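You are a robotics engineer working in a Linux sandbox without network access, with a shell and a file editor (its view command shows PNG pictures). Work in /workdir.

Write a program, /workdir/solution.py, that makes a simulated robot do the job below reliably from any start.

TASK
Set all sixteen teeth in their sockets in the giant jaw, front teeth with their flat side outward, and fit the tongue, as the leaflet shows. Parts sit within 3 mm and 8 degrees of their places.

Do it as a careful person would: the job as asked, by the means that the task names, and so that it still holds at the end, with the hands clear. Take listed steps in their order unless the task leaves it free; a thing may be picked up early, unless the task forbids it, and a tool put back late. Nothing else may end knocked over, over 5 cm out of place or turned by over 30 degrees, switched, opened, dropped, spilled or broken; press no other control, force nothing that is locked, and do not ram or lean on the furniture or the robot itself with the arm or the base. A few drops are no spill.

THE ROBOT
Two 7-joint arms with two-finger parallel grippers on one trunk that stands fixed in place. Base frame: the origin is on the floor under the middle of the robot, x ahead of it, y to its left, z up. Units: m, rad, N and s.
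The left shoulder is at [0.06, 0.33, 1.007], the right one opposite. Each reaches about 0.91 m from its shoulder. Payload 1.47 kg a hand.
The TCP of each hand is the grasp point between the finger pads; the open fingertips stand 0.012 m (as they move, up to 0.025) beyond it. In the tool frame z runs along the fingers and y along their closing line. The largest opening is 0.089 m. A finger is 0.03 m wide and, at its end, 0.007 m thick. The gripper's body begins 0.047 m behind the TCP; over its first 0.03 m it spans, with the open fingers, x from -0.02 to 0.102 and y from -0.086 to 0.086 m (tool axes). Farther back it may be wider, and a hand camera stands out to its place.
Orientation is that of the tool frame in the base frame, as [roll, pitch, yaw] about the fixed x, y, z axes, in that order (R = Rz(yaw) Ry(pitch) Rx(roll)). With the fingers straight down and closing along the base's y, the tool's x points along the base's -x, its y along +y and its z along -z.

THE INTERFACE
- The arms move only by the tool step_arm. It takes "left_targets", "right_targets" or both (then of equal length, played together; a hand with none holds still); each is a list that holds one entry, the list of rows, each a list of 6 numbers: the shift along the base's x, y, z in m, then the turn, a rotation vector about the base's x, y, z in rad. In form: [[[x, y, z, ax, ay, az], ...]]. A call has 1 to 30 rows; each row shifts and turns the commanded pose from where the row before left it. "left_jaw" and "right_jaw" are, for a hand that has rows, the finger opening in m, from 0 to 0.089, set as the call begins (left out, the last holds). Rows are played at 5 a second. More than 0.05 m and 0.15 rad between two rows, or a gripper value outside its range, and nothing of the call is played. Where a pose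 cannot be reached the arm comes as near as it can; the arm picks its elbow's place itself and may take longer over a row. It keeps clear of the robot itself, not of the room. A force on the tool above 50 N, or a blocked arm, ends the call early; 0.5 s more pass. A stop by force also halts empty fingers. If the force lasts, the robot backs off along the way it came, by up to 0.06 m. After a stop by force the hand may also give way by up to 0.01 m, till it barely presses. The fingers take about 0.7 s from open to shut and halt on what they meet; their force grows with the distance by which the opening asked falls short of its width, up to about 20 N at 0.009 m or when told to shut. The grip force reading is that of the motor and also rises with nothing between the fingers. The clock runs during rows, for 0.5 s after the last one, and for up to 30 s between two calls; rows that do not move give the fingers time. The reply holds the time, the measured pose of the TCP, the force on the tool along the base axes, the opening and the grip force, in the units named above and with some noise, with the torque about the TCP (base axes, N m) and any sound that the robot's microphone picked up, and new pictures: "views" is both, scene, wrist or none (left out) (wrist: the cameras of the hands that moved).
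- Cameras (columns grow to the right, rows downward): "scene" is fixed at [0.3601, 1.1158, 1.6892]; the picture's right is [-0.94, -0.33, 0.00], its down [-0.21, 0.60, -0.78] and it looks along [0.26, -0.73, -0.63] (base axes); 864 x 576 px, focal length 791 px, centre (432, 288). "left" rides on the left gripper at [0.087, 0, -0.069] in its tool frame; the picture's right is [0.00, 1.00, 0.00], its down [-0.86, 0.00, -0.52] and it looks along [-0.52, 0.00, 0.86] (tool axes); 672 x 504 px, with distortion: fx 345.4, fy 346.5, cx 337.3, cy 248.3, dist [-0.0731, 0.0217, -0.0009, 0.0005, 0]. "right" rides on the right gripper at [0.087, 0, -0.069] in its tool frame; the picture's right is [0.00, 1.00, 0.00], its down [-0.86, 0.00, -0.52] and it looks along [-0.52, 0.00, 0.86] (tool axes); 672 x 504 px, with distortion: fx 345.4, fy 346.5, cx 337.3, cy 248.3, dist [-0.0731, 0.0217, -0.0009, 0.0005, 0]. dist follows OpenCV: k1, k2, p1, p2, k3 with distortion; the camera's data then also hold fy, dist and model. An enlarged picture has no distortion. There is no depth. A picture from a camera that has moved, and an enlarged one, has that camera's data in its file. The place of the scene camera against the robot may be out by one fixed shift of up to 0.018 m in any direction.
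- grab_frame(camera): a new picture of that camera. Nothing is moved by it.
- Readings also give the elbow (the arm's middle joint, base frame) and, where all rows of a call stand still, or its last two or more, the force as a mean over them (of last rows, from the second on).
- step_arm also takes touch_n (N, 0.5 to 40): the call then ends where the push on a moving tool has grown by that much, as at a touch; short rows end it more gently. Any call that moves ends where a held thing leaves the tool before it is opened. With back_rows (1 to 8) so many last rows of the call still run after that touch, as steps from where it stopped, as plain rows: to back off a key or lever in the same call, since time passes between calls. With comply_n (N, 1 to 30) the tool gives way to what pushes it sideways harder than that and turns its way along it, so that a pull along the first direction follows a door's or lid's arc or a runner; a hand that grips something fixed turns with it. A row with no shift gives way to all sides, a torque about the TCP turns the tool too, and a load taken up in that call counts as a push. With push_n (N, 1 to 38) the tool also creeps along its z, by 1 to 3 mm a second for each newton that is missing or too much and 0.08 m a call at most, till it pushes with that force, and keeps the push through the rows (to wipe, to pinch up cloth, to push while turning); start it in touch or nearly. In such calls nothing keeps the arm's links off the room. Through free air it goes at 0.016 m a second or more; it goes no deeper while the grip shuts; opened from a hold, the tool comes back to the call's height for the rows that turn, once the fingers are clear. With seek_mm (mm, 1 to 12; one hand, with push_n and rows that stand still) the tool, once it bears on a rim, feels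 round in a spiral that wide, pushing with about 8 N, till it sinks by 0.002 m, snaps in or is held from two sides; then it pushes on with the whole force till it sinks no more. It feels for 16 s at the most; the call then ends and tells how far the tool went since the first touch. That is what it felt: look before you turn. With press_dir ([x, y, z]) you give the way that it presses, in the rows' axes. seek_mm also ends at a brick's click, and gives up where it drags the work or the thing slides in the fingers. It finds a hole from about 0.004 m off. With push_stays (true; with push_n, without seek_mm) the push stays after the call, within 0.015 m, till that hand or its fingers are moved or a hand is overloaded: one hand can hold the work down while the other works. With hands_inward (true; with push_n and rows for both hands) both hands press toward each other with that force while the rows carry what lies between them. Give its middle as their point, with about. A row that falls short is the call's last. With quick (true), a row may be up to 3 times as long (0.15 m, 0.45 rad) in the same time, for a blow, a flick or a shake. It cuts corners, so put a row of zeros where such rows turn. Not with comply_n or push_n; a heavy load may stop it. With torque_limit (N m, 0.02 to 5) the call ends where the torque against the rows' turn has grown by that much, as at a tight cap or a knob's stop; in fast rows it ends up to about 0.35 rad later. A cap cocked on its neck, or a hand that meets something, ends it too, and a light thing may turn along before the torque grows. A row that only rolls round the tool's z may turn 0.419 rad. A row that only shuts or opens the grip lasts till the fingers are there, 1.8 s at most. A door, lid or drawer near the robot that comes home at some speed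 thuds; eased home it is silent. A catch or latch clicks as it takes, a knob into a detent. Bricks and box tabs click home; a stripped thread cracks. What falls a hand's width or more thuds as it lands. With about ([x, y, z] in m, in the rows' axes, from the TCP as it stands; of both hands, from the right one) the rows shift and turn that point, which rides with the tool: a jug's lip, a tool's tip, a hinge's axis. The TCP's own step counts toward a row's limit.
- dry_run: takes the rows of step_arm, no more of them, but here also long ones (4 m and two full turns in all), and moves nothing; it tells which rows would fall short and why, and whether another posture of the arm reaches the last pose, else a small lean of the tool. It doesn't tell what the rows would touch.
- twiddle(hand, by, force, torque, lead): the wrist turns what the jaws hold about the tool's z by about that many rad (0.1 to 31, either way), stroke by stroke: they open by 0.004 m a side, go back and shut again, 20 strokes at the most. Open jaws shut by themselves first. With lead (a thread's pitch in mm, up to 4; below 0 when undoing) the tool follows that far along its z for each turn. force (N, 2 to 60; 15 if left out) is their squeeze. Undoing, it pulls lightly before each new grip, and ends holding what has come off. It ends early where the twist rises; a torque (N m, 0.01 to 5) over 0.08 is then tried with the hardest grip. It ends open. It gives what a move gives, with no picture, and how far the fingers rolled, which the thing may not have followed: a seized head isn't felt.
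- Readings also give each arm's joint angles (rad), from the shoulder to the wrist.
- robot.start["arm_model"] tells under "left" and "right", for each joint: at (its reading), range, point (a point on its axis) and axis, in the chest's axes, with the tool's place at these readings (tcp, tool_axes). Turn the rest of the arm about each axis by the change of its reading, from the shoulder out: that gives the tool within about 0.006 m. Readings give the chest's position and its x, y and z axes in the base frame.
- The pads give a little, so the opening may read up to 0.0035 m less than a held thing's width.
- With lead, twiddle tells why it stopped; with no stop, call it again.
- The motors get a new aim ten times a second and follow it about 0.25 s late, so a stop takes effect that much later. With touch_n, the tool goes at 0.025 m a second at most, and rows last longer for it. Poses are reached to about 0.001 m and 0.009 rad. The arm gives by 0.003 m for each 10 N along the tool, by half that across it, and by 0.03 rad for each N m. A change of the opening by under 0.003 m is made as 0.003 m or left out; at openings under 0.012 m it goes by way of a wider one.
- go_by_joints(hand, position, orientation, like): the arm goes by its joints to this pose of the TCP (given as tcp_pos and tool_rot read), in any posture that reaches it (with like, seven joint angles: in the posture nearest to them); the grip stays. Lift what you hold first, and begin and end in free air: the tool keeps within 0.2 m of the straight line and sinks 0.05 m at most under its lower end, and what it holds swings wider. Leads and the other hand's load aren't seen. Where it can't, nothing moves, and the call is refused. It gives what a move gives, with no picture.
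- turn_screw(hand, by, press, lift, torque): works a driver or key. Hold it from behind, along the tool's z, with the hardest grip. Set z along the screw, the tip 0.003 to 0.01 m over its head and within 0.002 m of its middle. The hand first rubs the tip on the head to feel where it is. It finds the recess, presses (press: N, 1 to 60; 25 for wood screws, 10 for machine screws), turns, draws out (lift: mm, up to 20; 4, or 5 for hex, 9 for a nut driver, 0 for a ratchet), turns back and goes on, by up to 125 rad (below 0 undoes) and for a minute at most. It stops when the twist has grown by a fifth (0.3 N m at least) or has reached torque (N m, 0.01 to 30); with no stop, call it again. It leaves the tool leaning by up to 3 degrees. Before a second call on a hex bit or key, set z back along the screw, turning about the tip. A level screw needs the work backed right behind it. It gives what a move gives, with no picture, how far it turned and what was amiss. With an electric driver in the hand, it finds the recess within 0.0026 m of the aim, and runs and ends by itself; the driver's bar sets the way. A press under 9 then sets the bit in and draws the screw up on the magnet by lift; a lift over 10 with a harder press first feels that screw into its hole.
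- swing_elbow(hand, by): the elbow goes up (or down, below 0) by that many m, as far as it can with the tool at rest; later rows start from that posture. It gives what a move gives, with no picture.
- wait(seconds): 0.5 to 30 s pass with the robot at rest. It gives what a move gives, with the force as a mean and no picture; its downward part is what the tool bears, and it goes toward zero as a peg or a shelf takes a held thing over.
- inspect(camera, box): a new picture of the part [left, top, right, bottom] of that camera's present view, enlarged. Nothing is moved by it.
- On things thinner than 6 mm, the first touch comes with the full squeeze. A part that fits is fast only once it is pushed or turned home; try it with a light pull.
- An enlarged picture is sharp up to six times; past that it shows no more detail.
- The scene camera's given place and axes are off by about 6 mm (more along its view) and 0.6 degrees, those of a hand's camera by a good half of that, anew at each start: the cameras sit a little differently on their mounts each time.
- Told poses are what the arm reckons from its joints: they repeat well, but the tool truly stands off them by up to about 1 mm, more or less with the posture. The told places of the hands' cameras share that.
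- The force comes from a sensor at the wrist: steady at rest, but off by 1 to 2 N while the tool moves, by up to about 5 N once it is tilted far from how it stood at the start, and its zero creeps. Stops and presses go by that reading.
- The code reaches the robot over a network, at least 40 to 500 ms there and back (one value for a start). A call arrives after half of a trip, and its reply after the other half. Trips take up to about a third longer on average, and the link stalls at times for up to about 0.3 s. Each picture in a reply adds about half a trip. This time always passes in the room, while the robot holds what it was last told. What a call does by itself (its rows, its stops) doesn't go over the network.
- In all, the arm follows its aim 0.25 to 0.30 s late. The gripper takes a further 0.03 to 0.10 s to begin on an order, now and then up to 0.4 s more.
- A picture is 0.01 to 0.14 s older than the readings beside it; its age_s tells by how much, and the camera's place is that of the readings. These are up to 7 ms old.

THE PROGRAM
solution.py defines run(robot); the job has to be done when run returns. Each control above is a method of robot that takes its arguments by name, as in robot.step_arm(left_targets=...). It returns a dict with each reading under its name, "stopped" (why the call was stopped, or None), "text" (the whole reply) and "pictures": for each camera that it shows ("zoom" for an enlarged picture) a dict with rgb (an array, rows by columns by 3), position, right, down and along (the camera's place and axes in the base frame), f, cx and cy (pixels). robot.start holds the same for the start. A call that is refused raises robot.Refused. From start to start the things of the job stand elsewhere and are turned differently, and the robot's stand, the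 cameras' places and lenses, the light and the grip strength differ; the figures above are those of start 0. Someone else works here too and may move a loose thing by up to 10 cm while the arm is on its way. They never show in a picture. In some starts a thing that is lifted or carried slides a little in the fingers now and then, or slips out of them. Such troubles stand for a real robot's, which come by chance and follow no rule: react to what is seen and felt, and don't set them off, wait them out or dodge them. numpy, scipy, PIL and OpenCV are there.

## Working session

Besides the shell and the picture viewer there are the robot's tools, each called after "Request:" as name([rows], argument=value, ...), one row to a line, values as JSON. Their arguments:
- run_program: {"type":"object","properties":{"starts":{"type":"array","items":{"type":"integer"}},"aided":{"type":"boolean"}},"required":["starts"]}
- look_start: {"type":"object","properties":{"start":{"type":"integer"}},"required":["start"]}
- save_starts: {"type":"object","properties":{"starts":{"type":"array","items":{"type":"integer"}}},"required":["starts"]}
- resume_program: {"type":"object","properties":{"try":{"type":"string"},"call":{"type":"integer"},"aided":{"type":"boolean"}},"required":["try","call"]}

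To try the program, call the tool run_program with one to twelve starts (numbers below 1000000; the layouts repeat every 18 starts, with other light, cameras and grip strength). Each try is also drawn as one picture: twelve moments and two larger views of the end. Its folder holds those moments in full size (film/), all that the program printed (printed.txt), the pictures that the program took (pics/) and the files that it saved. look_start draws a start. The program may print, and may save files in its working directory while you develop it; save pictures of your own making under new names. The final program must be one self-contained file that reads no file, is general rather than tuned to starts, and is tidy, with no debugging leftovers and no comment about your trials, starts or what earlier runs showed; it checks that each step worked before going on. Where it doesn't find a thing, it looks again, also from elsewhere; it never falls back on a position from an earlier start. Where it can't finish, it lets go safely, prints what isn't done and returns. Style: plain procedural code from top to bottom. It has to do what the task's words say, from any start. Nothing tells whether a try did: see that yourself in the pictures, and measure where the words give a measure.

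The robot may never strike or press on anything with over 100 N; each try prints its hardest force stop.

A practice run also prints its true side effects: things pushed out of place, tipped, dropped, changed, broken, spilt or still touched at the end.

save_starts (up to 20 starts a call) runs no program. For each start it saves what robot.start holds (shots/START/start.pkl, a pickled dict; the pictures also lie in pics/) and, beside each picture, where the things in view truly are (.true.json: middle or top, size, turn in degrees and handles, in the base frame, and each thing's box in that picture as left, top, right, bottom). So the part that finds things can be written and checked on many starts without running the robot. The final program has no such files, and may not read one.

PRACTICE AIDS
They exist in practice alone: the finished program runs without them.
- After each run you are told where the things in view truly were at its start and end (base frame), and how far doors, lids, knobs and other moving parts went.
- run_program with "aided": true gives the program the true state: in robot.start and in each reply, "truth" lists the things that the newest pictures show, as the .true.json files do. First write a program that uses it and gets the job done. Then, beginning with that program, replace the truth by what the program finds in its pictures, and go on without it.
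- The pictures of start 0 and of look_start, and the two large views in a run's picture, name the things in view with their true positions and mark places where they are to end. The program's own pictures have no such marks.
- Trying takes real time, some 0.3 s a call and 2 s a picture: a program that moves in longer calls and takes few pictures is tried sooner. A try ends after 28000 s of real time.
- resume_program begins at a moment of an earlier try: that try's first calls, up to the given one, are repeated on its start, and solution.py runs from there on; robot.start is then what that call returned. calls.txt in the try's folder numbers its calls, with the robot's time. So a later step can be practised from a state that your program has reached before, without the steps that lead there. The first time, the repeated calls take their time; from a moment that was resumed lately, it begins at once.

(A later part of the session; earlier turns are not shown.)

```bash
cd /workdir; cat dev/p1.py
```

```text
"""Sets the sixteen teeth and the tongue into the giant teaching jaw.

The hand cameras sweep the table and are calibrated on the jaw. Every part is located by fitting its
outline in several pictures. A planner picks a grip that is free and within reach both where the part
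is and where it goes, by way of an empty tray hole or the table where one grip will not do.
Poses are 4 x 4 matrices; model sizes are in mm, all else in m and rad.
"""
from types import SimpleNamespace

import cv2
import numpy as np
from scipy import ndimage
from scipy.spatial.transform import Rotation

MM, DEG = 1e-3, np.pi / 180
TABLE = 0.74
inv, norm = np.linalg.inv, np.linalg.norm
cv2.setNumThreads(1)


# ---------------------------------------------------------------- geometry

def frame(turn=(0, 0, 0), at=(0, 0, 0)):
    """Pose(s) from rotation vector(s) and position(s)."""
    turn, at = np.asarray(turn, float), np.asarray(at, float)
    T = np.zeros(np.broadcast_shapes(turn.shape[:-1], at.shape[:-1]) + (4, 4))
    T[..., :3, :3] = Rotation.from_rotvec(turn.reshape(-1, 3)).as_matrix().reshape(turn.shape + (3,))
    T[..., :3, 3], T[..., 3, 3] = at, 1
    return T


def carry(T, points):
    return np.asarray(points) @ np.swapaxes(T[..., :3, :3], -1, -2) + T[..., None, :3, 3]


def raised(T, height):
    return frame(at=[0, 0, height]) @ T


def turn_of(T):
    return Rotation.from_matrix(T[..., :3, :3]).as_rotvec()


def apart(A, B):
    """Distance and angle between poses."""
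    cosine = ((A[..., :3, :3] * B[..., :3, :3]).sum((-1, -2)) - 1) / 2
    return norm(A[..., :3, 3] - B[..., :3, 3], axis=-1), np.arccos(np.clip(cosine, -1, 1))


def close(A, B, mm, degrees):
    distance, angle = apart(A, B)
    return (distance < mm * MM) & (angle < degrees * DEG)


def grid(*axes):
    return np.stack(np.meshgrid(*axes, indexing='ij'), -1).reshape(-1, len(axes))


def box(xs, ys, zs):
    return grid(xs, ys, zs) * MM


def ring(z, half, front, back, power, taper, count=24):
    """A level superellipse that is wider toward +y by the taper."""
    angle = np.arange(count) * 2 * np.pi / count
    u, w = (np.sign(c) * abs(c) ** (2 / power) for c in (np.cos(angle), np.sin(angle)))
    return np.c_[half * u * (1 + taper * w), (front - back + (front + back) * w) / 2, np.full(count, z)] * MM


def loft(*rings):
    return np.vstack([ring(*r) for r in rings])


# ---------------------------------------------------------------- colours

def whiteness(c):
    return (1.7 * c.min(-1) - 0.7 * c.max(-1)) / 120


def darkness(c):
    return -np.log(c.max(-1) + 10)


def redness(c):
    return 2 * np.log((c[..., 0] + 5) / (c[..., 1] + 5))


def coolness(c):
    return np.log((c[..., 1] + c[..., 2] + 20) / (2 * c[..., 0] + 20))


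def likeness(c):
    """For rows of colours that start inside a thing: falls as the colour changes."""
    c = np.log(c + 10)
    return -1.5 * norm(c - c[..., :3, :].mean(-2, keepdims=True), axis=-1)


OTHER, WOOD, PALE, RED, BLUE, TEAL, UNSEEN = range(7)


def colour_classes(rgb):
    r, g, b = np.moveaxis(rgb, -1, 0)
    top, low = np.maximum(np.maximum(r, g), b), np.minimum(np.minimum(r, g), b)
    return np.select([(low > 0.74 * top) & (top > 80),
                      (r > 1.3 * g) & (b > 0.88 * g) & (r > 45),
                      (r > 1.14 * g) & (r < 1.42 * g) & (g > 1.3 * b) & (g < 1.75 * b) & (r > 45),
                      (b > 1.5 * r) & (b > 1.25 * g) & (b > 40),
                      (g > 1.5 * r) & (b < 1.25 * g) & (g > 35)],
                     [PALE, RED, WOOD, BLUE, TEAL], OTHER).astype(np.uint8)


def white_balance(views):
    """Gains that give the table its standard colour."""
    r, g, b = np.vstack([v['rgb'][::4, ::4].reshape(-1, 3) for v in views]).T + 1.0
    wood = (r > g) & (r < 1.6 * g) & (g > 1.2 * b) & (r > 50)
    if wood.sum() < 500:
        return np.ones(3, np.float32)
    return np.float32([1.235 / np.median((r / g)[wood]), 1, np.median((g / b)[wood]) / 1.47])


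# ---------------------------------------------------------------- the kit
# A part's origin is the tip of its root; z runs up to the crown and y points out of the mouth.
# The rim is that of its socket; a part with two ends fits either way round.

X, Y, Z = np.eye(3)
KINDS = {
    'incisor': dict(
        crown=loft((25.9, 5.5, 7.2, 7.2, 3, .19), (27, 5.9, 7.4, 7.4, 3, .2), (29.6, 6.7, 8.3, 8.3, 3, .24),
                   (33.3, 7.6, 8.7, 8.4, 3, .23), (38.9, 8.2, 8.2, 7.7, 3, .25), (42, 8.9, 7.2, 3.3, 3, .07),
                   (47, 9.05, 5.7, 1.2, 3, .06), (50.6, 8.85, 5.1, .6, 3, .05), (53.8, 7.9, 4.5, -2.4, 3, .05)),
        root=loft((0, 1.8, 3, 3, 4, .25), (1.5, 2.6, 4.1, 4.1, 4, .25), (26, 5.05, 6.5, 6.5, 4, .25)),
        rim=ring(0, 5.3, 6.64, 6.64, 5, .26), ends=1),
    'canine': dict(
        crown=loft((26.2, 7.1, 9.5, 9.5, 2.5, .2), (27, 7.5, 9.85, 9.5, 2.5, .2), (30, 8.4, 10.7, 10.7, 2.5, .18),
                   (34, 9.7, 11.3, 11.2, 2.5, .17), (39.8, 10.7, 11.3, 10.7, 2.5, .15), (44, 10.8, 10.4, 9.1, 2.5, .12),
                   (48, 10.3, 9.3, 6.7, 2.5, .1), (53.8, 6.8, 7.6, 2.3, 2.5, .1), (58.8, 1.9, 5.9, -2.8, 2.5, .1)),
        root=loft((0, 2.6, 4.3, 4.3, 4, .23), (1.5, 3.6, 5.6, 5.6, 4, .23), (26, 6.8, 8.9, 8.9, 4, .23)),
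        rim=ring(0, 6.96, 9, 9, 5, .23), ends=1),
    'premolar': dict(
        crown=loft((25.8, 7.1, 10.6, 10.6, 2.5, 0), (27.4, 9.2, 11.1, 11.1, 2.5, 0), (31.8, 10.6, 12.7, 12.7, 2.5, 0),
                   (34, 10.85, 12.8, 12.8, 2.5, 0), (39.5, 11.1, 12.75, 12.75, 2.5, 0), (43.6, 10.6, 12, 12, 2.6, 0),
                   (44.9, 8.9, 11.7, 11.7, 2.8, 0), (47.1, 4.9, 10.4, 10.4, 3.2, 0), (49.6, .1, 8.9, 8.9, 3.7, 0)),
        root=loft((0, 2.7, 4.9, 4.9, 4, 0), (1.5, 3.7, 6.2, 6.2, 4, 0), (26, 6.8, 9.9, 9.9, 4, 0)),
        rim=ring(0, 7.2, 10.16, 10.16, 4.7, 0), ends=2),
    'molar': dict(
        crown=loft((25.9, 13.7, 11, 11, 3.15, 0), (27.3, 14.7, 12.7, 12.7, 3.15, 0), (31.5, 16.2, 14.7, 14.7, 3.15, 0),
                   (34.1, 16.7, 14.8, 14.8, 3.15, 0), (39, 16.9, 14.7, 14.7, 3.15, 0), (42.4, 16.3, 13.8, 13.8, 3.2, 0),
                   (44.6, 14.6, 12.4, 12.4, 4.3, 0), (47.4, 10.7, 9.8, 9.8, 9.5, 0)),
        root=loft((0, 8.7, 5.4, 5.4, 4, 0), (1.5, 9.8, 6.7, 6.7, 4, 0), (26, 13.5, 10.6, 10.6, 4, 0)),
        rim=ring(0, 13.7, 10.75, 10.75, 4.8, 0), ends=2),
    'tongue': dict(
        crown=loft(*[(z, a, f, f, 2.8, -.1) for z, a, f in ((18.5, 12.6, 25), (20, 17.3, 35), (24, 22.5, 43.2),
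                     (28, 23.7, 46.1), (32, 23.4, 45.2), (36, 21.8, 41.4), (38.5, 18, 32.8), (40, 5, 12))]),
        root=loft((0, 6.5, 17, 17, 12, 0), (19, 8.2, 19.5, 19.5, 12, 0)),
        rim=ring(0, 7.74, 18.23, 18.23, 12, 0), ends=1),
}
for name, kind in KINDS.items():
    kind['feature'] = redness if name == 'tongue' else whiteness
    kind['body'] = np.vstack([kind['crown'], kind['root']])
    kind['middle'] = (kind['crown'].min(0) + kind['crown'].max(0)) / 2
TEETH = list(KINDS)[:4]

# The jaw's frame lies on the table under its middle, with x toward its back.
ARCH = [('incisor', -80.5, 9.1, 14.2), ('incisor', -72.5, 25.5, 36.5), ('canine', -57.8, 40.1, 52.1),
        ('premolar', -38.3, 52.4, 62.3), ('premolar', -16.7, 62, 69.4), ('molar', 11.6, 70.7, 76.1),
        ('molar', 46.6, 77.2, 82.1), ('molar', 81.3, 80.2, 88.2)]
SOCKETS = [dict(kind=name, depth=0.025, T=frame([0, 0, (90 - side * out) * DEG], [u * MM, side * v * MM, 0.019]))
           for name, u, v, out in ARCH for side in (1, -1)]
SOCKETS.append(dict(kind='tongue', depth=0.0163, T=frame([0, 0, 90 * DEG], [0.0259, 0, 0.018])))
JAW_BASE = np.vstack([ring(z, *[15.6] * 3, 2, 0) + [u * MM, side * v * MM, 0] for z in (0, 14.2)
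                      for u, v in ((-95.1, 49), (-14.2, 97.1), (95.3, 94.5)) for side in (1, -1)])
TRAY_BLOCK = box((-59.2, 59.2), (-109.7, 109.7), (0, 24.7))
TRAY_BODIES = {TEAL: [TRAY_BLOCK], BLUE: [TRAY_BLOCK, box((-59.2, 131.3), (-109.7, 109.7), (0, 4.7))]}
TONGUE_HOLDER = box((90, 118), (-24.5, 24.5), (0, 22))
HOLES = [dict(kind=TEETH[number], depth=0.0197, T=frame([0, 0, 90 * DEG], at * MM), on=colour)
         for colour, numbers in ((TEAL, (1, 0, 3, 2, 3, 3, 2, 0)), (BLUE, (3, 2, 0, 3, 2, 0, 3, 1)))
         for number, at in zip(numbers, grid((-30, 30), (-82.5, -27.5, 27.5, 82.5), (5,)))]


def rim_of(socket):
    return carry(raised(socket['T'], socket['depth']), KINDS[socket['kind']]['rim'])


def jaw_solids():
    """Convex pieces that enclose the jaw: base, floor, tongue mount and the gum from socket to socket."""
    posts = []
    for s in SOCKETS[14::-2] + SOCKETS[1:16:2]:
        a, f = KINDS[s['kind']]['rim'].max(0)[:2] / MM
        posts.append(carry(s['T'], loft((25.3, a + 6, f + 3.5, f + 3.5, 5, 0), (15, a + 6, f + 7, f + 7, 5, 0),
                                        (5, a + 6, f + 10, f + 10, 5, 0))))
    floor = np.vstack(posts) * [1, 1, 0] + [0, 0, 0.018]
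    return [JAW_BASE, floor, box((1, 51), (-14.5, 14.5), (0, 37))] + [np.vstack(p) for p in zip(posts, posts[1:])]


JAW_SOLIDS = jaw_solids()

# ---------------------------------------------------------------- the robot's build

SHOULDER = {'left': np.array([0.06, 0.33, 1.007]), 'right': np.array([0.06, -0.33, 1.007])}
HANDS = list(SHOULDER)
FINGERS_DOWN = UPSIDE_DOWN = frame([np.pi, 0, 0])


def fingertip(width):
    """How far the fingertips stand beyond the TCP at this opening."""
    return np.sqrt(0.055 ** 2 - (width / 2 - 0.009) ** 2) - 0.03004


def finger_shapes(width):
    tip, gap = fingertip(width) / MM, width / 2 / MM
    shapes = [box((-15.5, 15.5), (gap - .3, gap + 8), (tip + 1.5, tip - 38)),
              box((-9, 9), (gap, gap + 13.5), (tip - 7, tip - 45)),
              np.r_[box((-15, 15), (gap, gap + 22), (tip - 38,)), box((-15, 15), (0, gap + 50), (tip - 72,))]]
    return [s * [1, side, 1] for s in shapes for side in (1, -1)]


# ---------------------------------------------------------------- pictures

def make_view(picture, hand, tool, width, mount, gain):
    """An undistorted picture with its camera's pose and a mask of what the fingers hide."""
    u, _, vt = np.linalg.svd(np.c_[picture['right'], picture['down'], picture['along']])
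    told = frame(at=picture['position'])
    told[:3, :3] = u @ vt
    rgb, f, centre = picture['rgb'], picture['f'], np.array([picture['cx'], picture['cy']]) - 0.5
    if 'dist' in picture:
        raw, even = (np.array([[f, 0, centre[0]], [0, fy, centre[1]], [0, 0, 1]]) for fy in (picture['fy'], f))
        rgb = cv2.undistort(rgb, raw, np.array(picture['dist']), None, even)
    view = dict(rgb=cv2.GaussianBlur(rgb, (0, 0), 0.6), f=f, centre=centre, hand=hand, tool=tool, width=width,
                told=told, gain=gain)
    return mounted(view, mount)


def mounted(view, mount):
    view['T'] = view['told'] @ mount
    view['hidden'] = np.zeros(view['rgb'].shape[:2], np.uint8)
    view['hidden'][int(view['centre'][1] + 0.67 * view['f']):] = 1
    for shape in finger_shapes(view['width']):
        paint(view['hidden'], project(view, carry(view['tool'], shape)))
    return view


def paint(image, points, value=1):
    hull = cv2.convexHull(np.clip(points, -1e4, 1e4).astype(np.float32))
    cv2.fillConvexPoly(image, np.round(hull * 16).astype(np.int32), value, shift=4)


def project(view, points):
    q = (points - view['T'][:3, 3]) @ view['T'][:3, :3]
    return q[..., :2] / np.maximum(q[..., 2:], 0.01) * view['f'] + view['centre']


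def sample(image, uv, outside=0, mode=cv2.INTER_NEAREST):
    uv = uv.astype(np.float32)
    return cv2.remap(image, uv[..., 0], uv[..., 1], mode, borderValue=outside)


def classes(view):
    if 'classes' not in view:
        view['classes'] = colour_classes(view['rgb'] * view['gain'])
    return np.where(view['hidden'], np.uint8(UNSEEN), view['classes'])


def edges(view, body, feature, reach, count=32):
    """Looks for the outline of a convex body within reach of where it is expected.

    One row per visible outline point: the point, the normal of the plane through the camera and the edge found,
    the point's distance from that plane, and 1 if there was an edge at all.
    """
    uv, eye, axes = project(view, body), view['T'][:3, 3], view['T'][:3, :3]
    if (uv.max(0) < 0).any() or (uv.min(0) > view['hidden'].shape[::-1]).any():
        return np.zeros((0, 8))
    a = cv2.convexHull(uv.astype(np.float32), returnPoints=False)[:, 0]
    b = np.r_[a[1:], a[0]]
    side = uv[b] - uv[a]
    length = np.hypot(*side.T) + 1e-9
    run = np.cumsum(length)
    along = (np.arange(count) + 0.5) / count * run[-1]
    k = np.searchsorted(run, along)
    points = body[b[k]] + (body[a[k]] - body[b[k]]) * ((run[k] - along) / length[k])[:, None]
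    pixel, out = project(view, points), side[k, ::-1] * [1, -1] / length[k, None]
    span = max(reach * view['f'] / max((points[0] - eye) @ axes[:, 2], 0.03), 1.5)
    offset = np.arange(-12, 13) * (span + 1) / 12
    lag = max(1, int(round(11 / (span + 1))))
    probes = pixel[:, None] + out[:, None] * offset[:, None]
    seen = sample(view['hidden'], probes, 1).max(1) == 0
    profile = feature(sample(view['rgb'], probes, 0, cv2.INTER_LINEAR) * view['gain'])
    drop, offset = profile[:, :-2 * lag] - profile[:, 2 * lag:], offset[lag:-lag]
    best = (drop * np.exp(-0.5 * (offset / span) ** 2)).argmax(1)[:, None]
    step = np.take_along_axis(drop, best, 1)
    weight = np.maximum(drop - step / 2, 0) * (abs(np.arange(len(offset)) - best) <= lag + 1) + 1e-9
    edge = pixel + out * (weight @ offset / weight.sum(1))[:, None]
    normal = np.c_[out, -((edge - view['centre']) * out).sum(1) / view['f']] @ axes.T
    normal /= norm(normal, axis=1)[:, None] + 1e-12
    return np.c_[points, normal, ((eye - points) * normal).sum(1), step > 0.12][seen]


def outlines(views, T, shapes, reach):
    return np.vstack([np.zeros((0, 8))] + [edges(v, carry(T, body), feature, reach, count)
                                           for v in views for body, feature, count in shapes])


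def motion_rows(found, pivot):
    """How a small turn about the pivot and a small shift close each gap."""
    return np.c_[np.cross(found[:, :3] - pivot, found[:, 3:6]), found[:, 3:6]]


def robust_step(rows, gaps, valid, scale, spread, pull):
    """Least squares that disregards stray edges; the answer keeps near `pull` within about `spread`."""
    step = np.zeros(len(spread))
    for wide in (3, 1.5, 1):
        weight = valid / (1 + ((gaps - rows @ step) / (wide * scale)) ** 2) ** 2 / (0.4 * MM) ** 2
        step = np.linalg.solve(rows.T * weight @ rows + np.diag(spread ** -2.), rows.T @ (weight * gaps)
                               + pull / spread ** 2)
    return step


def agreement(found, slack=0.6 * MM):
    """Share of the visible outline that lies on an edge."""
    return (found[:, 7] / (1 + (found[:, 6] / slack) ** 2)).sum() / max(len(found), 12)


def fit(views, T, shapes, reaches, spread, pivot=(0, 0, 0)):
    """Moves a thing onto its edges. `spread` is how far it may turn and shift, in its own axes."""
    spread, total = np.array(spread) * np.repeat([DEG, MM], 3), np.zeros(6)
< truncated lines 325-689 >
... Y)]
                + [(np.r_[crown, root], Z + slope * X, 4) for slope in (.15, -.15)])
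    slants = np.arctan2(-part['T'][2, 0], part['T'][2, 1]) + np.arange(6) * 30 * DEG
    return ([(crown, Y, 0), (crown, X, 0.8)] + [(np.r_[crown, root], Z + 0.16 * low, 4) for low in (X, -X, Y, -Y)]
            + [(crown, np.cos(angle) * X + np.sin(angle) * Y, 5) for angle in slants])


def grips_for(part):
    """Every way to hold the part: tool poses in the part's frame, widths and costs.

    The inset is how far the points of contact lie inside the pads' edges; near an edge the part gets squeezed out.
    """
    poses, widths, costs = [], [], []
    underside = KINDS[part['kind']]['crown'][:, 2].min()
    lean, side, across, inset = grid(np.arange(48) * 7.5 * DEG, (0, np.pi), (-1, -.5, 0, .5, 1), (3, 4.5, 6, 8, 12)).T
    for piece, axis, cost in pinches(part):
        along = piece @ axis / norm(axis)
        width = np.ptp(along)
        nearness = np.exp(np.array([along - along.max(), along.min() - along]) / (0.25 * MM))
        a, b = nearness @ piece / nearness.sum(1)[:, None]
        T = (frame(Rotation.align_vectors([axis], [Y])[0].as_rotvec(), (a + b) / 2) @ FINGERS_DOWN
             @ frame(np.outer(lean, Y)) @ frame(np.outer(side, Z)))
        skew = abs((a - b) / 2 @ T[:, :3, :3])
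        aside = across * np.maximum((15 - np.minimum(inset, 8)) * MM - skew[:, 0], 0)
        T = T @ frame(at=np.c_[aside, 0 * aside, inset * MM + skew[:, 2] - fingertip(width)])
        in_crown = piece[:, 2].max() < underside and carry(T, finger_points(width))[..., 2].max(1) > underside - MM
        poses.append(T)
        widths.append(np.full(len(T), width))
        costs.append(np.where(in_crown, np.inf, cost + 0.2 * np.maximum(8 - inset, 0) ** 2 + 0.15 * abs(across)))
    return dict(T=np.concatenate(poses), width=np.concatenate(widths), cost=np.concatenate(costs))


def finger_points(width):
    """Points on all that the fingers sweep between holding this width and letting go."""
    tip, shut = fingertip(width) / MM, width / 2 / MM
    wide = shut + SLACK / MM * (width > 0)
    half = np.vstack([box((-15, -11, -7, 0, 7, 11, 15), (shut,), tip - np.array([0, 4, 8, 14, 22, 32])),
                      box((-15, -7, 0, 7, 15), (wide + 1.5, wide + 7), tip - np.array([0, 8, 18])),
                      box((-8, 0, 8), (wide + 12,), tip - np.array([8, 18, 30]))]
                     + [box((-15, 0, 15), (wide + out,), (tip - back,)) for out, back in ((22, 40), (32, 56), (50, 72))])
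    return np.vstack([half, half * [1, -1, 1]])


def ceilings(job, parts):
    """Height maps with 1 mm cells, in 0.1 mm: how high a point must be to keep each margin from the fixed things
    and from these parts."""
    height = cv2.resize((job.clutter * 1e4).astype(np.int16), None, fx=4, fy=4, interpolation=cv2.INTER_NEAREST)
    height[:max(0, 4 * job.table.any(1).argmax() - 20)] = -1000
    solids = fixed_solids(job.jaw, job.trays) + [carry(p['T'], densely(KINDS[p['kind']][piece]))
                                                 for p in parts for piece in ('crown', 'root')]
    slices = [(z[z <= level].max(), solid[z > level - 1.5]) for solid in solids for z in [(solid[:, 2] - TABLE) / MM]
              for level in np.unique(np.ceil(z / 1.5)) * 1.5]
    kit = np.full_like(height, -1000)
    for top, points in sorted(slices, key=lambda s: s[0]):
        paint(kit, on_grid(points, MM), int(top * 10))
    return [cv2.dilate(np.maximum(height, kit), cv2.getStructuringElement(cv2.MORPH_ELLIPSE, (2 * m - 1,) * 2))
            + np.int16(8 * m - 8) for m in MARGINS]


def clear_round(job, part):
    """Sets the ceilings for moving this part. Clutter that was mapped on the very spot where it lies is the part."""
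    if body_of(part)[:, 2].min() < TABLE + 0.005:
        paint(job.clutter, on_grid(carry(part['T'], KINDS[part['kind']]['body'] * [1.2, 1.2, 1])), 0)
    job.ceilings = ceilings(job, [p for p in job.parts if p is not part])


def touching(ceiling_maps, points):
    """For each map, whether any point of each set of points lies under it."""
    rows, columns = ceiling_maps[0].shape
    cell = (np.clip((points[..., 0] - MAP_X[0]) / MM + 0.5, 0, rows - 1).astype(np.int32) * columns
            + np.clip((points[..., 1] - MAP_Y[0]) / MM + 0.5, 0, columns - 1).astype(np.int32))
    return [((points[..., 2] - TABLE) * 1e4 < ceiling.take(cell)).any(-1) for ceiling in ceiling_maps]


def wrist_of(hand, T):
    """Where the last bending joint lies for this tool pose."""
    behind = T[..., :3, 3] - 0.247 * T[..., :3, 2]
    aside = np.cross(T[..., :3, 2], np.cross(SHOULDER[hand] - behind, T[..., :3, 2]))
    return behind + 0.076 * aside / norm(aside, axis=-1, keepdims=True)


def stretch(hand, T):
    """How far the arm has to reach for this tool pose; it is straight at 0.649."""
    return norm(wrist_of(hand, T) - SHOULDER[hand], axis=-1)


def bearing(hand, point):
    return np.arctan2(point[..., 1] - SHOULDER[hand][1], point[..., 0] - SHOULDER[hand][0])


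def wrapped(angle):
    return (angle + np.pi) % (2 * np.pi) - np.pi


def swing_of(T):
    """The tool's turn about its own axis, as the azimuth that its x axis has once it is tipped upright."""
    return np.arctan2(T[..., 1, 0] + T[..., 0, 1], T[..., 0, 0] - T[..., 1, 1])


def above(T, height=CRUISE):
    T = T.copy()
    T[..., 2, 3] = np.maximum(T[..., 2, 3], height)
    return T


def grip_costs(job, grips, T):
    """For each hand and grip, the cost of holding a part that stands at T; infinite where that cannot be."""
    tool = T @ grips['T']
    lean, roll = np.pi - tilt_of(tool), np.arcsin(np.clip(abs(tool[:, 2, 1]), 0, 1))
    cost = np.full((2, len(tool)), np.inf, np.float32)
    some = np.flatnonzero((lean < 76 * DEG) & (roll < 50 * DEG))
    for row, hand in zip(cost, HANDS):
        reach = np.maximum(stretch(hand, tool[some]), stretch(hand, above(tool[some])))
        twist = abs(wrapped(swing_of(tool[some]) - bearing(hand, tool[some, :3, 3] - 0.2 * tool[some, :3, 2])))
        able = (reach < 0.636) & (twist < 155 * DEG)
        k = some[able]
        row[k] = ((lean[k] / (45 * DEG)) ** 3 + 0.3 * lean[k] + (roll[k] / (20 * DEG)) ** 2
                  + (twist[able] / (140 * DEG)) ** 4 + np.maximum(reach[able] - 0.6, 0) / 0.04
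                  + np.select(touching(job.ceilings[-1:], wrist_of(hand, tool[k])[:, None] + WRIST), [np.inf]))
    for width in np.unique(grips['width']):
        k = np.flatnonzero(np.isfinite(cost).any(0) & (grips['width'] == width))
        cost[:, k] += np.select(touching(job.ceilings[-1:], carry(tool[k], PALM)), [np.inf])
        k = k[np.isfinite(cost[:, k]).any(0)]
        cost[:, k] += np.select(touching(job.ceilings, carry(tool[k], finger_points(width))), MARGIN_COSTS)
    for hand, failed in job.failures:
        cost[HANDS.index(hand), close(tool, failed, 15, 25)] += 3
        cost[:, close(tool, failed, 25, 181) & (abs(tool[:, :3, 1] @ failed[:3, 1]) > 0.93)] += 2
    return cost


def anchor(job, stop):
    """Pose of the thing that a place belongs to."""
    return job.jaw if stop['on'] == 'jaw' else job.trays.get(stop['on'], np.eye(4))


def seat_of(job, stop):
    return anchor(job, stop) @ stop['T']


def is_free(job, T, moving):
    """Whether no other loose part stands in or lies over this seat."""
    mouth = carry(T, [[0, 0, 0.032]])[0]
    return all(p is moving or p['socket'] is not None or norm(body_of(p) - mouth, axis=1).min() > 0.019
               for p in job.parts)


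def seat_stops(job, part, seats, lifts, cost):
    """Places to let go of the part in these holes, at the bottom or a little above it."""
    return [dict(seat, T=seat['T'] @ frame([0, 0, end * np.pi]), lift=lift * MM, cost=cost + (lift / 6) ** 1.5)
            for seat in seats if seat['kind'] == part['kind'] and is_free(job, seat_of(job, seat), part)
            for end in range(KINDS[part['kind']]['ends']) for lift in lifts]


def socket_stops(job, part):
    """The arch is filled from the middle outward, so that each tooth meets one neighbour only."""
    filled = {p['socket'] for p in job.parts}
    empty = [dict(s, on='jaw', socket=i) for i, s in enumerate(SOCKETS) if i not in filled and s['kind'] == part['kind']]
    next_up = [s for s in empty if not any(e['socket'] == s['socket'] - 2 for e in empty)]
    return [] if job.stale else seat_stops(job, part, next_up, (1, 4, 8, 11), 0)


def hole_stops(job, part):
    return seat_stops(job, part, [hole for hole in HOLES if hole['on'] in job.trays], (1, 5), 4)


def open_spots(job, part):
    """The points of the map, with a rating of how well the part could lie at each: free all round and within reach."""
    room = ndimage.distance_transform_edt(job.ceilings[0][::4, ::4] < 20) * CELL
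    inland = ndimage.distance_transform_edt(job.table) * CELL - 0.025 * (part['kind'] == 'tongue')
    points = grid(MAP_X, MAP_Y).reshape(room.shape + (2,))
    far = np.min([norm(points - shoulder[:2], axis=-1) for shoulder in SHOULDER.values()], 0)
    merit = np.minimum(room, 0.055) + np.minimum(inland, 0.06) - 0.4 * np.maximum(far - 0.68, 0)
    return points, merit - 0.1 * ((room < 0.02) | (inland < 0.036) | (far > 0.85))


def table_stops(job, part):
    """Ways to lay the part down at a few open spots of the table."""
    body, stops = KINDS[part['kind']]['body'], []
    rests = [frame([81 * DEG, 0, 0]) @ frame([0, 0, roll * np.pi / 2]) for roll in range(4)]
    rests += {'molar': [UPSIDE_DOWN], 'tongue': [UPSIDE_DOWN, np.eye(4)]}.get(part['kind'], [])
    points, merit = open_spots(job, part)
    for _ in range(4):
        spot = np.unravel_index(merit.argmax(), merit.shape)
        for rest in rests if merit[spot] > 0.015 else []:
            for turn in range(0, 360, 30):
                T = frame([0, 0, turn * DEG]) @ rest
                laid = carry(T, body)
                T = frame(at=[*(points[spot] - laid.mean(0)[:2]), TABLE - laid[:, 2].min()]) @ T
                shadow = carry(T, body * [1.3, 1.3, 1]) * [1, 1, 0] + [0, 0, TABLE + 0.004]
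                if not touching(job.ceilings[-1:], shadow)[0]:
                    stops.append(dict(on='table', T=T, lift=0.001, cost=7 + 30 * (0.115 - merit[spot])))
        merit[norm(points - points[spot], axis=-1) < 0.2] = -1
    return stops


def plan(job, part, grips, start, barred=(), worst_rest=np.inf):
    """The best next move of a part (None if there is none), and what each hand and grip would cost from there on.

    Plans backward from the sockets, and adds tray holes and then the table as stops till there is a good way.
    `start` is what each hand and grip cost to begin with; a stop's `rest` is the cost of all moves after it.
    """
    stops, costs, best = [], [], dict(cost=np.inf)
    onward = np.full(start.shape, np.inf)
    for stage, (stops_at, good) in enumerate(((socket_stops, 7), (hole_stops, 16), (table_stops, 0))):
        for stop in stops_at(job, part):
            stops.append(dict(stop, rest=0 if stage == 0 else np.inf))
            costs.append(grip_costs(job, grips, raised(seat_of(job, stop), stop['lift'])))
        for again in range(2 * stage + 1):
            for stop, cost in zip(stops, costs) if again else ():
                stop['rest'] = min(stop['rest'], (cost + onward + grips['cost']).min())
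            for stop, cost in zip(stops, costs):
                onward = np.minimum(onward, cost + stop['cost'] + stop['rest'])
        for stop, cost in zip(stops, costs):
            total = start + cost + stop['cost'] + min(stop['rest'], worst_rest)
            if total.min() < best['cost'] and stop['on'] not in barred:
                hand, k = np.unravel_index(total.argmin(), total.shape)
                best = dict(cost=total.min(), hand=HANDS[hand], grip=grips['T'][k], width=grips['width'][k], stop=stop)
        if best['cost'] < good:
            break
    return best, onward + grips['cost']


# ---------------------------------------------------------------- planning a push

PUSH_STEP = 0.005


def push_table():
    """Ways to hold the shut fingers for a push along x, at each step of a line that passes over the origin."""
    azimuth, lean, swing = grid(np.arange(12) * 30 * DEG, np.arange(5) * 15 * DEG, np.arange(4) * 90 * DEG).T
    T = (frame(np.c_[np.cos(azimuth), np.sin(azimuth), 0 * lean] * lean[:, None]) @ frame(np.outer(swing, Z))
         @ FINGERS_DOWN @ frame(at=-fingertip(0) * Z))
    T[:, 2, 3] += 0.004 - carry(T, finger_points(0))[..., 2].min(1)
    T = frame(at=np.outer(np.arange(-14, 15) * PUSH_STEP, X))[:, None] @ T
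    return dict(T=T.reshape(-1, 4, 4), width=np.zeros(T.shape[:2]).ravel(), cost=1.5 * abs(np.cos(swing)))


PUSHES = push_table()


def plan_push(job, part, grips, onward, limit):
    """The best straight push of a part, if with all later moves it costs less than the limit: hand, first and last pose.

    Where no single push makes a grip possible, the one that gains most room is taken.
    """
    kind, steps = KINDS[part['kind']], np.arange(29)[:, None]
    body = carry(part['T'], np.vstack([densely(kind['crown']), densely(kind['root'])])[::5] * [0.85, 0.85, 1])
    centre = carry(part['T'], [0.85 * kind['middle']])[0]
    with_part = SimpleNamespace(ceilings=ceilings(job, job.parts), failures=job.failures)
    inland, merit, best = ndimage.distance_transform_edt(job.table) * CELL, open_spots(job, part)[1], None
    for heading in np.arange(0, 360, 10) * DEG:
        line = frame(heading * Z, [*centre[:2], body_of(part)[:, 2].min()])
        shifts = np.outer(np.arange(1, 15) * PUSH_STEP, line[:3, 0])
        blocked = touching(job.ceilings[:1], body + shifts[:, None] + 0.002 * Z)[0]
        blocked |= on_map(inland, centre + shifts) < min(0.05, on_map(inland, centre))
        if blocked[:3].any():
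            continue
        clear, path = (grip_costs(world, PUSHES, line).reshape(2, 29, -1) for world in (with_part, job))
        first = 14 - np.isfinite(clear[:, 14::-1]).argmax(1)[:, None]
        path = np.maximum(path, np.take_along_axis(clear, first, 1))
        for n in [n for n in (3, 6, 10, 14) if not blocked[:n].any()]:
            cost = np.where((steps >= first) & (steps <= first + n + 1), path, 0).max(1) + PUSHES['cost'] + 8 + n / 5
            if cost.min() < limit:
                after = (grip_costs(job, grips, frame(at=shifts[n - 1]) @ part['T']) + onward).min()
                gain = on_map(merit, centre + shifts[n - 1]) - on_map(merit, centre)
                total = cost.min() + min(after, 120 - 300 * gain if gain > 0 else np.inf)
                if total < limit:
                    hand, k = np.unravel_index(cost.argmin(), cost.shape)
                    begin = line @ PUSHES['T'].reshape(29, -1, 4, 4)[first[hand, 0, k], k]
                    limit, best = total, (HANDS[hand], begin, frame(at=(n + 1) * shifts[0]) @ begin)
                    DBG('push option', round(heading / DEG), n, '%.1f %.1f' % (cost.min(), after))
    return best
```

```bash
cd /workdir; sed -n 322,692p dev/p1.py
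```

```text
def fit(views, T, shapes, reaches, spread, pivot=(0, 0, 0)):
    """Moves a thing onto its edges. `spread` is how far it may turn and shift, in its own axes."""
    spread, total = np.array(spread) * np.repeat([DEG, MM], 3), np.zeros(6)
    for reach in np.array(reaches) * MM:
        found = outlines(views, T, shapes, reach)
        rows = (motion_rows(found, carry(T, [pivot])[0]).reshape(-1, 3) @ T[:3, :3]).reshape(-1, 6)
        step = robust_step(rows, found[:, 6], found[:, 7], reach / 3, spread, -total)
        total += step
        T = T @ frame(step[:3], step[3:] + pivot) @ frame(at=-np.array(pivot))
    return T, outlines(views, T, shapes, 1.5 * MM)


# ---------------------------------------------------------------- the table, the jaw and the trays

CELL = 0.004
ON_TABLE = (.01, .01, 20, 50, 50, .01)
LOW_CLUTTER = 0.08
MAP_X, MAP_Y = np.arange(0.40, 1.16, CELL), np.arange(-0.70, 0.90, CELL)


def on_grid(points, cell=CELL):
    """Column and row of points on the map."""
    return (points[..., 1::-1] - [MAP_Y[0], MAP_X[0]]) / cell


def on_plane(view, image, z, outside):
    """The image as it falls on the level plane z, on the map's grid (rows along x)."""
    corner = np.array([MAP_X[0], MAP_Y[0], z]) - view['T'][:3, 3]
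    lens = np.array([[view['f'], 0, view['centre'][0]], [0, view['f'], view['centre'][1]], [0, 0, 1]])
    to_pixel = lens @ view['T'][:3, :3].T @ np.c_[[0, CELL, 0], [CELL, 0, 0], corner]
    return cv2.warpPerspective(image, to_pixel, (len(MAP_Y), len(MAP_X)), borderValue=outside,
                               flags=cv2.INTER_NEAREST | cv2.WARP_INVERSE_MAP)


def colour_share(views, z, colour, covers=()):
    """For each cell of the map, the share of views that see this colour there, not counting what covers it."""
    seen = np.array([on_plane(v, classes(v), z, UNSEEN) for v in views])
    counted = ~np.isin(seen, (UNSEEN,) + covers)
    return ((seen == colour).sum(0) / np.maximum(counted.sum(0), 2)).astype(np.float32)


def places(share, body, turns):
    """The few poses on the table at which the body's footprint best matches a patch of the map."""
    best, turned = np.zeros_like(share), np.zeros_like(share)
    for turn in turns:
        inside = np.zeros((91, 91), np.uint8)
        paint(inside, carry(frame([0, 0, turn]), body)[:, 1::-1] / CELL + 45)
        border = cv2.dilate(inside, np.ones((7, 7), np.uint8)) - inside
        match = cv2.filter2D(share, -1, inside / inside.sum() - border / border.sum(), borderType=cv2.BORDER_CONSTANT)
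        turned[match > best] = turn
        best = np.maximum(best, match)
    peaks = np.argwhere((best == ndimage.maximum_filter(best, 41)) & (best > 0.3))
    return [frame([0, 0, turned[i, j]], [MAP_X[i], MAP_Y[j], TABLE]) for i, j in peaks[:6]]


def find_on_table(views, share, body, shapes, turns):
    """Pose of a big flat thing, from a map of its colour, or None."""
    best, pose = 0.35, None
    for T in places(share, body, turns):
        T, _ = fit(views, T, shapes[:1], (12, 10, 6), ON_TABLE)
        T, found = fit(views, T, shapes, (4, 3, 2), ON_TABLE)
        if agreement(found, 2 * MM) > best:
            best, pose = agreement(found, 2 * MM), T
    return pose


def jaw_shapes(filled):
    shapes = [(JAW_BASE, whiteness, 100)]
    for i, s in enumerate(SOCKETS):
        if i not in filled:
            shapes.append((rim_of(s), darkness, 14))
    return shapes


def find_jaw(views, filled):
    gum = colour_share(views, TABLE + 0.025, RED)
    return find_on_table(views, gum, JAW_SOLIDS[1], jaw_shapes(filled), np.arange(-180, 180, 4) * DEG)


def calibrate(views, jaw, filled):
    """Finds how each camera sits on its mount, together with the jaw's pose. Returns jaw, mounts, agreement."""
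    spread = np.r_[np.tile([.4, .4, .4, 3, 3, 4], 2), .01, .01, 20, 50, 50, .15] * np.tile(np.repeat([DEG, MM], 3), 3)
    total, shapes = np.zeros(18), jaw_shapes(filled)
    for reach in np.array([8, 6, 4, 3, 2, 1.5, 1.5]) * MM:
        rows, found = [], []
        for v in views:
            k = 6 * (v['hand'] == 'right')
            found.append(outlines([mounted(v, frame(total[k:k + 3], total[k + 3:k + 6]))], jaw,
                                  shapes[:1] if reach > 5 * MM else shapes, reach))
            rows.append(np.zeros((len(found[-1]), 18)))
            rows[-1][:, k:k + 6] = -(motion_rows(found[-1], v['T'][:3, 3]).reshape(-1, 3) @ v['T'][:3, :3]).reshape(-1, 6)
            rows[-1][:, 12:] = motion_rows(found[-1], jaw[:3, 3])
        worst, found = min(agreement(f, 1.2 * MM) for f in found), np.vstack(found)
        step = robust_step(np.vstack(rows), found[:, 6], found[:, 7] / 40, reach / 2, spread * np.r_[np.ones(17), 6], -total)
        total += step
        jaw = frame(step[12:15], jaw[:3, 3] + step[15:]) @ frame(at=-jaw[:3, 3]) @ jaw
    return jaw, {'left': frame(total[:3], total[3:6]), 'right': frame(total[6:9], total[9:12])}, worst


def tray_shapes(colour):
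    return [(body, coolness, 60) for body in TRAY_BODIES[colour]]


def find_trays(views):
    trays = {colour: find_on_table(views, colour_share(views, TABLE + 0.003, colour, (PALE, RED, OTHER)) ** 3,
                                   bodies[-1], tray_shapes(colour), np.arange(-88, 90, 4) * DEG)
             for colour, bodies in TRAY_BODIES.items()}
    return {colour: T for colour, T in trays.items() if T is not None}


def fixed_solids(jaw, trays):
    solids = [carry(jaw, s) for s in JAW_SOLIDS]
    for colour, T in trays.items():
        solids += [carry(T, s) for s in TRAY_BODIES[colour] + [TONGUE_HOLDER] * (colour == BLUE)]
    return solids


def find_clutter(views, jaw, trays):
    """Height map of all that is neither table nor kit: the space through which no camera saw either."""
    floors = []
    for v in views:
        seen = classes(v)
        floor = np.where(seen == WOOD, 0, 255).astype(np.uint8)
        for colour, T, body in [(RED, jaw, np.vstack(JAW_SOLIDS))] + [(c, T, TRAY_BODIES[c][0]) for c, T in trays.items()]:
            within = np.zeros_like(floor)
            paint(within, project(v, carry(T, body)))
            floor[(seen == colour) & ((within > 0) | (colour == BLUE))] = int(body[:, 2].max() / MM)
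        floors.append(cv2.dilate(floor, np.ones((3, 3), np.uint8)))
    height = np.full((len(MAP_X), len(MAP_Y)), 0.4, np.float32)
    for level in range(180, -1, -6):
        free = np.any([on_plane(v, f, TABLE + level * MM, 255) <= level for v, f in zip(views, floors)], 0)
        height[free] = level * MM
    table = np.zeros(height.shape, np.uint8)
    paint(table, np.argwhere(ndimage.binary_opening(height == 0, iterations=3))[:, ::-1])
    kit = np.zeros_like(table)
    for solid in fixed_solids(jaw, trays):
        paint(kit, on_grid(solid))
    height[(cv2.dilate(kit, np.ones((3, 3), np.uint8)) > 0) | (table == 0)] = 0
    things, count = ndimage.label(ndimage.binary_opening(height > 0, np.ones((11, 11))))
    pale, clutter = colour_share(views, TABLE, PALE), np.zeros_like(height)
    for k in range(1, count + 1):
        is_leaflet = (pale[things == k] > 0.6).sum() * CELL ** 2 > 0.018
        footprint = ndimage.binary_dilation(things == k, iterations=3)
        clutter[footprint] = np.minimum(height, 1 if is_leaflet else LOW_CLUTTER)[footprint]
    return clutter, table > 0


def surface_map(solids, clutter):
    """Height above the table of the top of the fixed things, on the map's grid."""
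    height = np.zeros(clutter.shape, np.float32)
    for solid in sorted(solids, key=lambda s: s[:, 2].max()):
        top = solid[:, 2].max()
        paint(height, on_grid(solid[solid[:, 2] > top - 2 * MM]), top - TABLE)
    return np.maximum(height, clutter * (ndimage.binary_erosion(clutter, iterations=3) | (clutter > LOW_CLUTTER + MM)))


def on_map(image, points):
    """The map's values under these points."""
    index = np.round((np.asarray(points)[..., :2] - [MAP_X[0], MAP_Y[0]]) / CELL).astype(int)
    return image[np.clip(index[..., 0], 0, len(MAP_X) - 1), np.clip(index[..., 1], 0, len(MAP_Y) - 1)]


# ---------------------------------------------------------------- the teeth and the tongue

def all_turns():
    """Orientations about 15 degrees apart, the upright ones among them."""
    angles = [(round_about, tilt, spin - round_about)
              for tilt in np.linspace(0, np.pi, 13)
              for round_about in np.linspace(0, 2 * np.pi, max(1, round(24 * np.sin(tilt))), endpoint=False)
              for spin in np.arange(24) * 15 * DEG]
    return Rotation.from_euler('ZYZ', angles).as_matrix().astype(np.float32)


def extent_table(kind):
    """How far the crown reaches from its middle, by latitude and longitude in steps of 3 degrees."""
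    tilt, turn = grid(np.arange(61), np.arange(-60, 61)).T * 3 * DEG
    ways = np.c_[np.sin(tilt) * np.cos(turn), np.sin(tilt) * np.sin(turn), np.cos(tilt)]
    return (ways @ (kind['crown'] - kind['middle']).T).max(1).reshape(61, 121).astype(np.float32)


TURNS = all_turns()
EXTENTS = {name: extent_table(kind) for name, kind in KINDS.items()}


def middle_of(part):
    return carry(part['T'], [KINDS[part['kind']]['middle']])[0]


def body_of(part):
    return carry(part['T'], KINDS[part['kind']]['body'])


def patches(view, colour, size):
    """Rates each pixel: 255 on a patch of the colour no larger than a part, 128 on larger ones, 1 elsewhere."""
    seen = classes(view)
    mask = cv2.morphologyEx((seen == colour).astype(np.uint8), cv2.MORPH_OPEN, np.ones((3, 3), np.uint8))
    rating = 1 + 127 * mask
    for contour in cv2.findContours(mask, cv2.RETR_EXTERNAL, cv2.CHAIN_APPROX_SIMPLE)[0]:
        if max(cv2.minAreaRect(contour)[1]) < size * view['f'] / max(view['T'][2, 3] - TABLE - 0.05, 0.1):
            paint(rating, contour[:, 0], 255)
    return np.where(seen == UNSEEN, np.uint8(0), rating)


def blob_middles(views, colour, surface, table, size):
    """Points above the fixed things that lie on such a patch from nearly every side, the surest first."""
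    levels = np.arange(0.005, 0.075, CELL)
    share = np.zeros((len(levels),) + surface.shape, np.float32)
    ratings = [patches(v, colour, size) for v in views]
    for k, z in enumerate(levels):
        rated = np.array([on_plane(v, r, TABLE + z, 0) for v, r in zip(views, ratings)])
        share[k] = (rated.sum(0) / 255 / np.maximum((rated > 0).sum(0), 3)) ** 3 * (z > surface + 0.003) * table
    share = ndimage.gaussian_filter(share, size / 16 / CELL, mode='constant')
    peaks = np.argwhere((share == ndimage.maximum_filter(share, (7, 5, 5))) & (share > 0.13))
    peaks = peaks[np.argsort(-share[tuple(peaks.T)])]
    return np.c_[MAP_X[peaks[:, 1]], MAP_Y[peaks[:, 2]], TABLE + levels[peaks[:, 0]]]


def blob_edges(view, middle, colour, feature, radius):
    """Edges of the patch of colour round a point, without any model of its shape."""
    angle = np.arange(32) * np.pi / 16
    ways = np.c_[np.cos(angle), np.sin(angle)] @ view['T'][:3, :2].T
    spokes = middle + ways[:, None] * np.linspace(0, radius, 60)[:, None]
    seen = sample(classes(view), project(view, spokes), UNSEEN)
    begin = (seen == colour).argmax(1)
    end = ((seen != colour) & (np.arange(60) > begin[:, None])).argmax(1)
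    clear = (begin < 35) & (end > begin + 3) & (seen[np.arange(32), end] != UNSEEN)
    return edges(view, spokes[clear, end[clear]], feature, 1.5 * MM, 20) if clear.sum() >= 10 else np.zeros((0, 8))


def guesses(name, found, middle, count):
    """The poses, well apart, in which this kind of crown best touches the planes found; with their misfits."""
    found = found[found[:, 7] > 0][::max(1, len(found) // 90)]
    normal = found[:, 3:6].astype(np.float32)
    reach = (((found[:, :3] - middle) * normal).sum(1) + found[:, 6]).astype(np.float32)
    x, y, z = np.moveaxis(normal @ TURNS, -1, 0)
    index = np.stack([np.arctan2(y, x) / (3 * DEG) + 60, np.arccos(np.clip(z, -1, 1)) / (3 * DEG)], -1)
    gap = reach - sample(EXTENTS[name], index, 0, cv2.INTER_LINEAR)
    weight, pairs = np.ones_like(gap), (normal[:, :, None] * normal[:, None]).reshape(-1, 9)
    for scale in (3, 1.5, 1.5):
        shift = np.linalg.solve((weight @ pairs).reshape(-1, 3, 3) + 0.01 * np.eye(3),
                                ((weight * gap) @ normal)[..., None])[..., 0]
        weight = 1 / (1 + ((gap - shift @ normal.T) / (scale * MM)) ** 2)
    misfit, chosen = 1 - weight.mean(1), []
    symmetric = [np.eye(3), np.diag([-1., -1, 1])][:KINDS[name]['ends']]
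    for _ in range(count):
        k = misfit.argmin()
        T = frame(at=middle + shift[k] - TURNS[k] @ KINDS[name]['middle'])
        T[:3, :3] = Rotation.from_matrix(TURNS[k]).as_matrix()
        chosen.append((misfit[k], name, T))
        for twin in symmetric:
            misfit[(TURNS * (TURNS[k] @ twin)).sum((1, 2)) > 1 + 2 * np.cos(45 * DEG)] = 2
    return chosen


def tilt_of(T):
    return np.arccos(np.clip(T[..., 2, 2], -1, 1))


def part_shapes(name, with_root):
    kind = KINDS[name]
    return [(kind['crown'], kind['feature'], 32)] + [(kind['root'], likeness, 16)] * with_root


def refine(views, name, T, spread=(20, 20, 20, 10, 10, 10), reaches=(3, 2, 1.5, 1), with_root=False):
    """Fits one kind of part from a first guess. The score tells how well crown and root show there."""
    kind = KINDS[name]
    T, _ = fit(views, T, part_shapes(name, with_root), reaches, spread, kind['middle'])
    crown, root = (outlines(views, T, [shape], 1.5 * MM) for shape in part_shapes(name, True))
    root = root[carry(inv(T), root[:, :3])[:, 2] < 0.8 * kind['root'][:, 2].max()]
    return dict(kind=name, T=T, socket=None, shows=agreement(crown), score=agreement(crown) + 0.2 * agreement(root, MM))


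def tilted(part, tilt):
    """The part's pose, tipped about the middle of its crown to this tilt."""
    T, middle = part['T'], middle_of(part)
    axis = np.cross([0, 0, 1], T[:3, 2])
    return frame(axis / (norm(axis) + 1e-9) * (tilt - tilt_of(T)), middle) @ frame(at=-middle) @ T


def awkwardness(part, surface):
    """How unlikely it is that a part rests like this: sunk into the table, afloat, or at an odd tilt."""
    points, tilt = body_of(part), tilt_of(part['T']) / DEG
    sunk = TABLE - points[:, 2].min()
    afloat = (points[:, 2] - TABLE - on_map(surface, points)).min()
    odd = min(3 * tilt, abs(tilt - 80) + 3, 180 - tilt + (6 if part['kind'] == 'molar' else 15))
    return 0.02 * np.clip(max(sunk, afloat) / MM - 2.5, 0, 10) + 0.006 * min(odd, 18)


def identify(views, middle, names, surface, also=()):
    """The part of one of these kinds that shows best near the point, or None."""
    colour, radius = (RED, 0.06) if names == ['tongue'] else (PALE, 0.028)
    found = np.vstack([np.zeros((0, 8))] + [blob_edges(v, middle, colour, KINDS[names[0]]['feature'], radius)
                                            for v in views])
    starts = sum((guesses(name, found, middle, 5) for name in names), []) if found[:, 7].sum() >= 15 else []
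    starts = [g[1:] for g in sorted(starts, key=lambda g: g[0])[:7]] + [(p['kind'], p['T']) for p in also]
    fits = sorted((refine(views, name, T) for name, T in starts), key=lambda p: -p['score'])
    for part in fits[:3]:
        if tilt_of(part['T']) < 20 * DEG:
            fits.append(refine(views, part['kind'], tilted(part, 0), (.1, .1, 20, 10, 10, 10)))
        elif abs(tilt_of(part['T']) - 85 * DEG) < 45 * DEG and colour == PALE:
            fits.append(refine(views, part['kind'], tilted(part, 80 * DEG), (4, 4, 20, 10, 10, 10), with_root=True))
    for part in fits:
        part['score'] -= awkwardness(part, surface)
    return max(fits, key=lambda p: p['score'], default=None)


def facing(views, point, count=8):
    """The views that show this point, the nearest first."""
    shown = [v for v in views if not sample(v['hidden'], project(v, point[None, None]), 1).any()]
    return sorted(shown, key=lambda v: norm(v['T'][:3, 3] - point))[:count]


def without(views, parts):
    """The same views with these parts masked out."""
    masked = [dict(v, hidden=v['hidden'].copy()) for v in views]
    for v in masked:
        for part in parts:
            paint(v['hidden'], project(v, carry(part['T'], KINDS[part['kind']]['crown'])))
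    return masked


def overlap(a, b):
    return norm(middle_of(a) - middle_of(b)) < (0.04 if a['kind'] == b['kind'] == 'tongue' else 0.012)


def find_parts(views, surface, table, known):
    """All parts but the known ones, the surest first."""
    parts = []
    for names, colour, size in ((TEETH, PALE, 0.06), (['tongue'], RED, 0.125)):
        for middle in blob_middles(views, colour, surface, table, size)[:36]:
            if all(norm(middle - middle_of(p)) > (0.04 if p['kind'] == 'tongue' and colour == RED else 0.014)
                   for p in parts + known):
                part = identify(facing(views, middle), middle, names, surface)
                if part and part['score'] > 0.45 and not any(overlap(part, p) for p in parts + known):
                    parts.append(part)
    return sorted(parts, key=lambda p: -p['score'])


# ---------------------------------------------------------------- planning a grip

MARGINS = (1, 2, 3, 5)                    # mm of room round the fingers
MARGIN_COSTS = (np.inf, 1.5, 0.7, 0.3)    # what it costs not to have that much
SLACK = 0.004                             # each finger opens this far from the part
CRUISE = TABLE + 0.15                     # height of the TCP on its way
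PALM = np.vstack([box((-22, 0, 27), (-52, -26, 0, 26, 52), (-48, -74)), box((-32, 34), (-52, 0, 52), (-100, -125)),
                  box((-55,), (-16, 0, 16), (-83, -101, -119)), box((75, 111), (-13, 13), (-82,)),
                  box((99,), (-13, 13), (-66,))] + [ring(z, 48, 48, 48, 2, 0, 8) for z in (-150, -190, -230, -280)])
WRIST = np.vstack([ring(-20, 55, 55, 55, 2, 0, 8), ring(-50, 30, 30, 30, 2, 0, 8)])


def densely(body):
    """A lofted body with more rings, 1.5 mm apart."""
    rings = body.reshape(-1, 24, 3)
    at = np.interp(np.arange(rings[0, 0, 2], rings[-1, 0, 2] + 1.5 * MM, 1.5 * MM), rings[:, 0, 2], np.arange(len(rings)))
    low = np.minimum(at.astype(int), len(rings) - 2)
    return (rings[low] + (rings[low + 1] - rings[low]) * (at - low)[:, None, None]).reshape(-1, 3)


def pinches(part):
    """The pieces of a part that the fingers can close on, each with a closing line and a cost.

    A tooth is best held across its crown, else end to end or slantwise; the first slant is level as it lies now.
    The tongue is held across its blade, or else by the peg or from peg to top.
    """
    crown, root = (densely(KINDS[part['kind']][piece]) for piece in ('crown', 'root'))
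    if part['kind'] == 'tongue':
        return ([(crown, X + slope * Z, 4 * abs(slope)) for slope in (0, .15, -.15, .3, -.3, .65, -.65)]
                + [(root[root[:, 2] < 0.011], axis, 4) for axis in (X, Y)]
                + [(np.r_[crown, root], Z + slope * X, 4) for slope in (.15, -.15)])
    slants = np.arctan2(-part['T'][2, 0], part['T'][2, 1]) + np.arange(6) * 30 * DEG
    return ([(crown, Y, 0), (crown, X, 0.8)] + [(np.r_[crown, root], Z + 0.16 * low, 4) for low in (X, -X, Y, -Y)]
```

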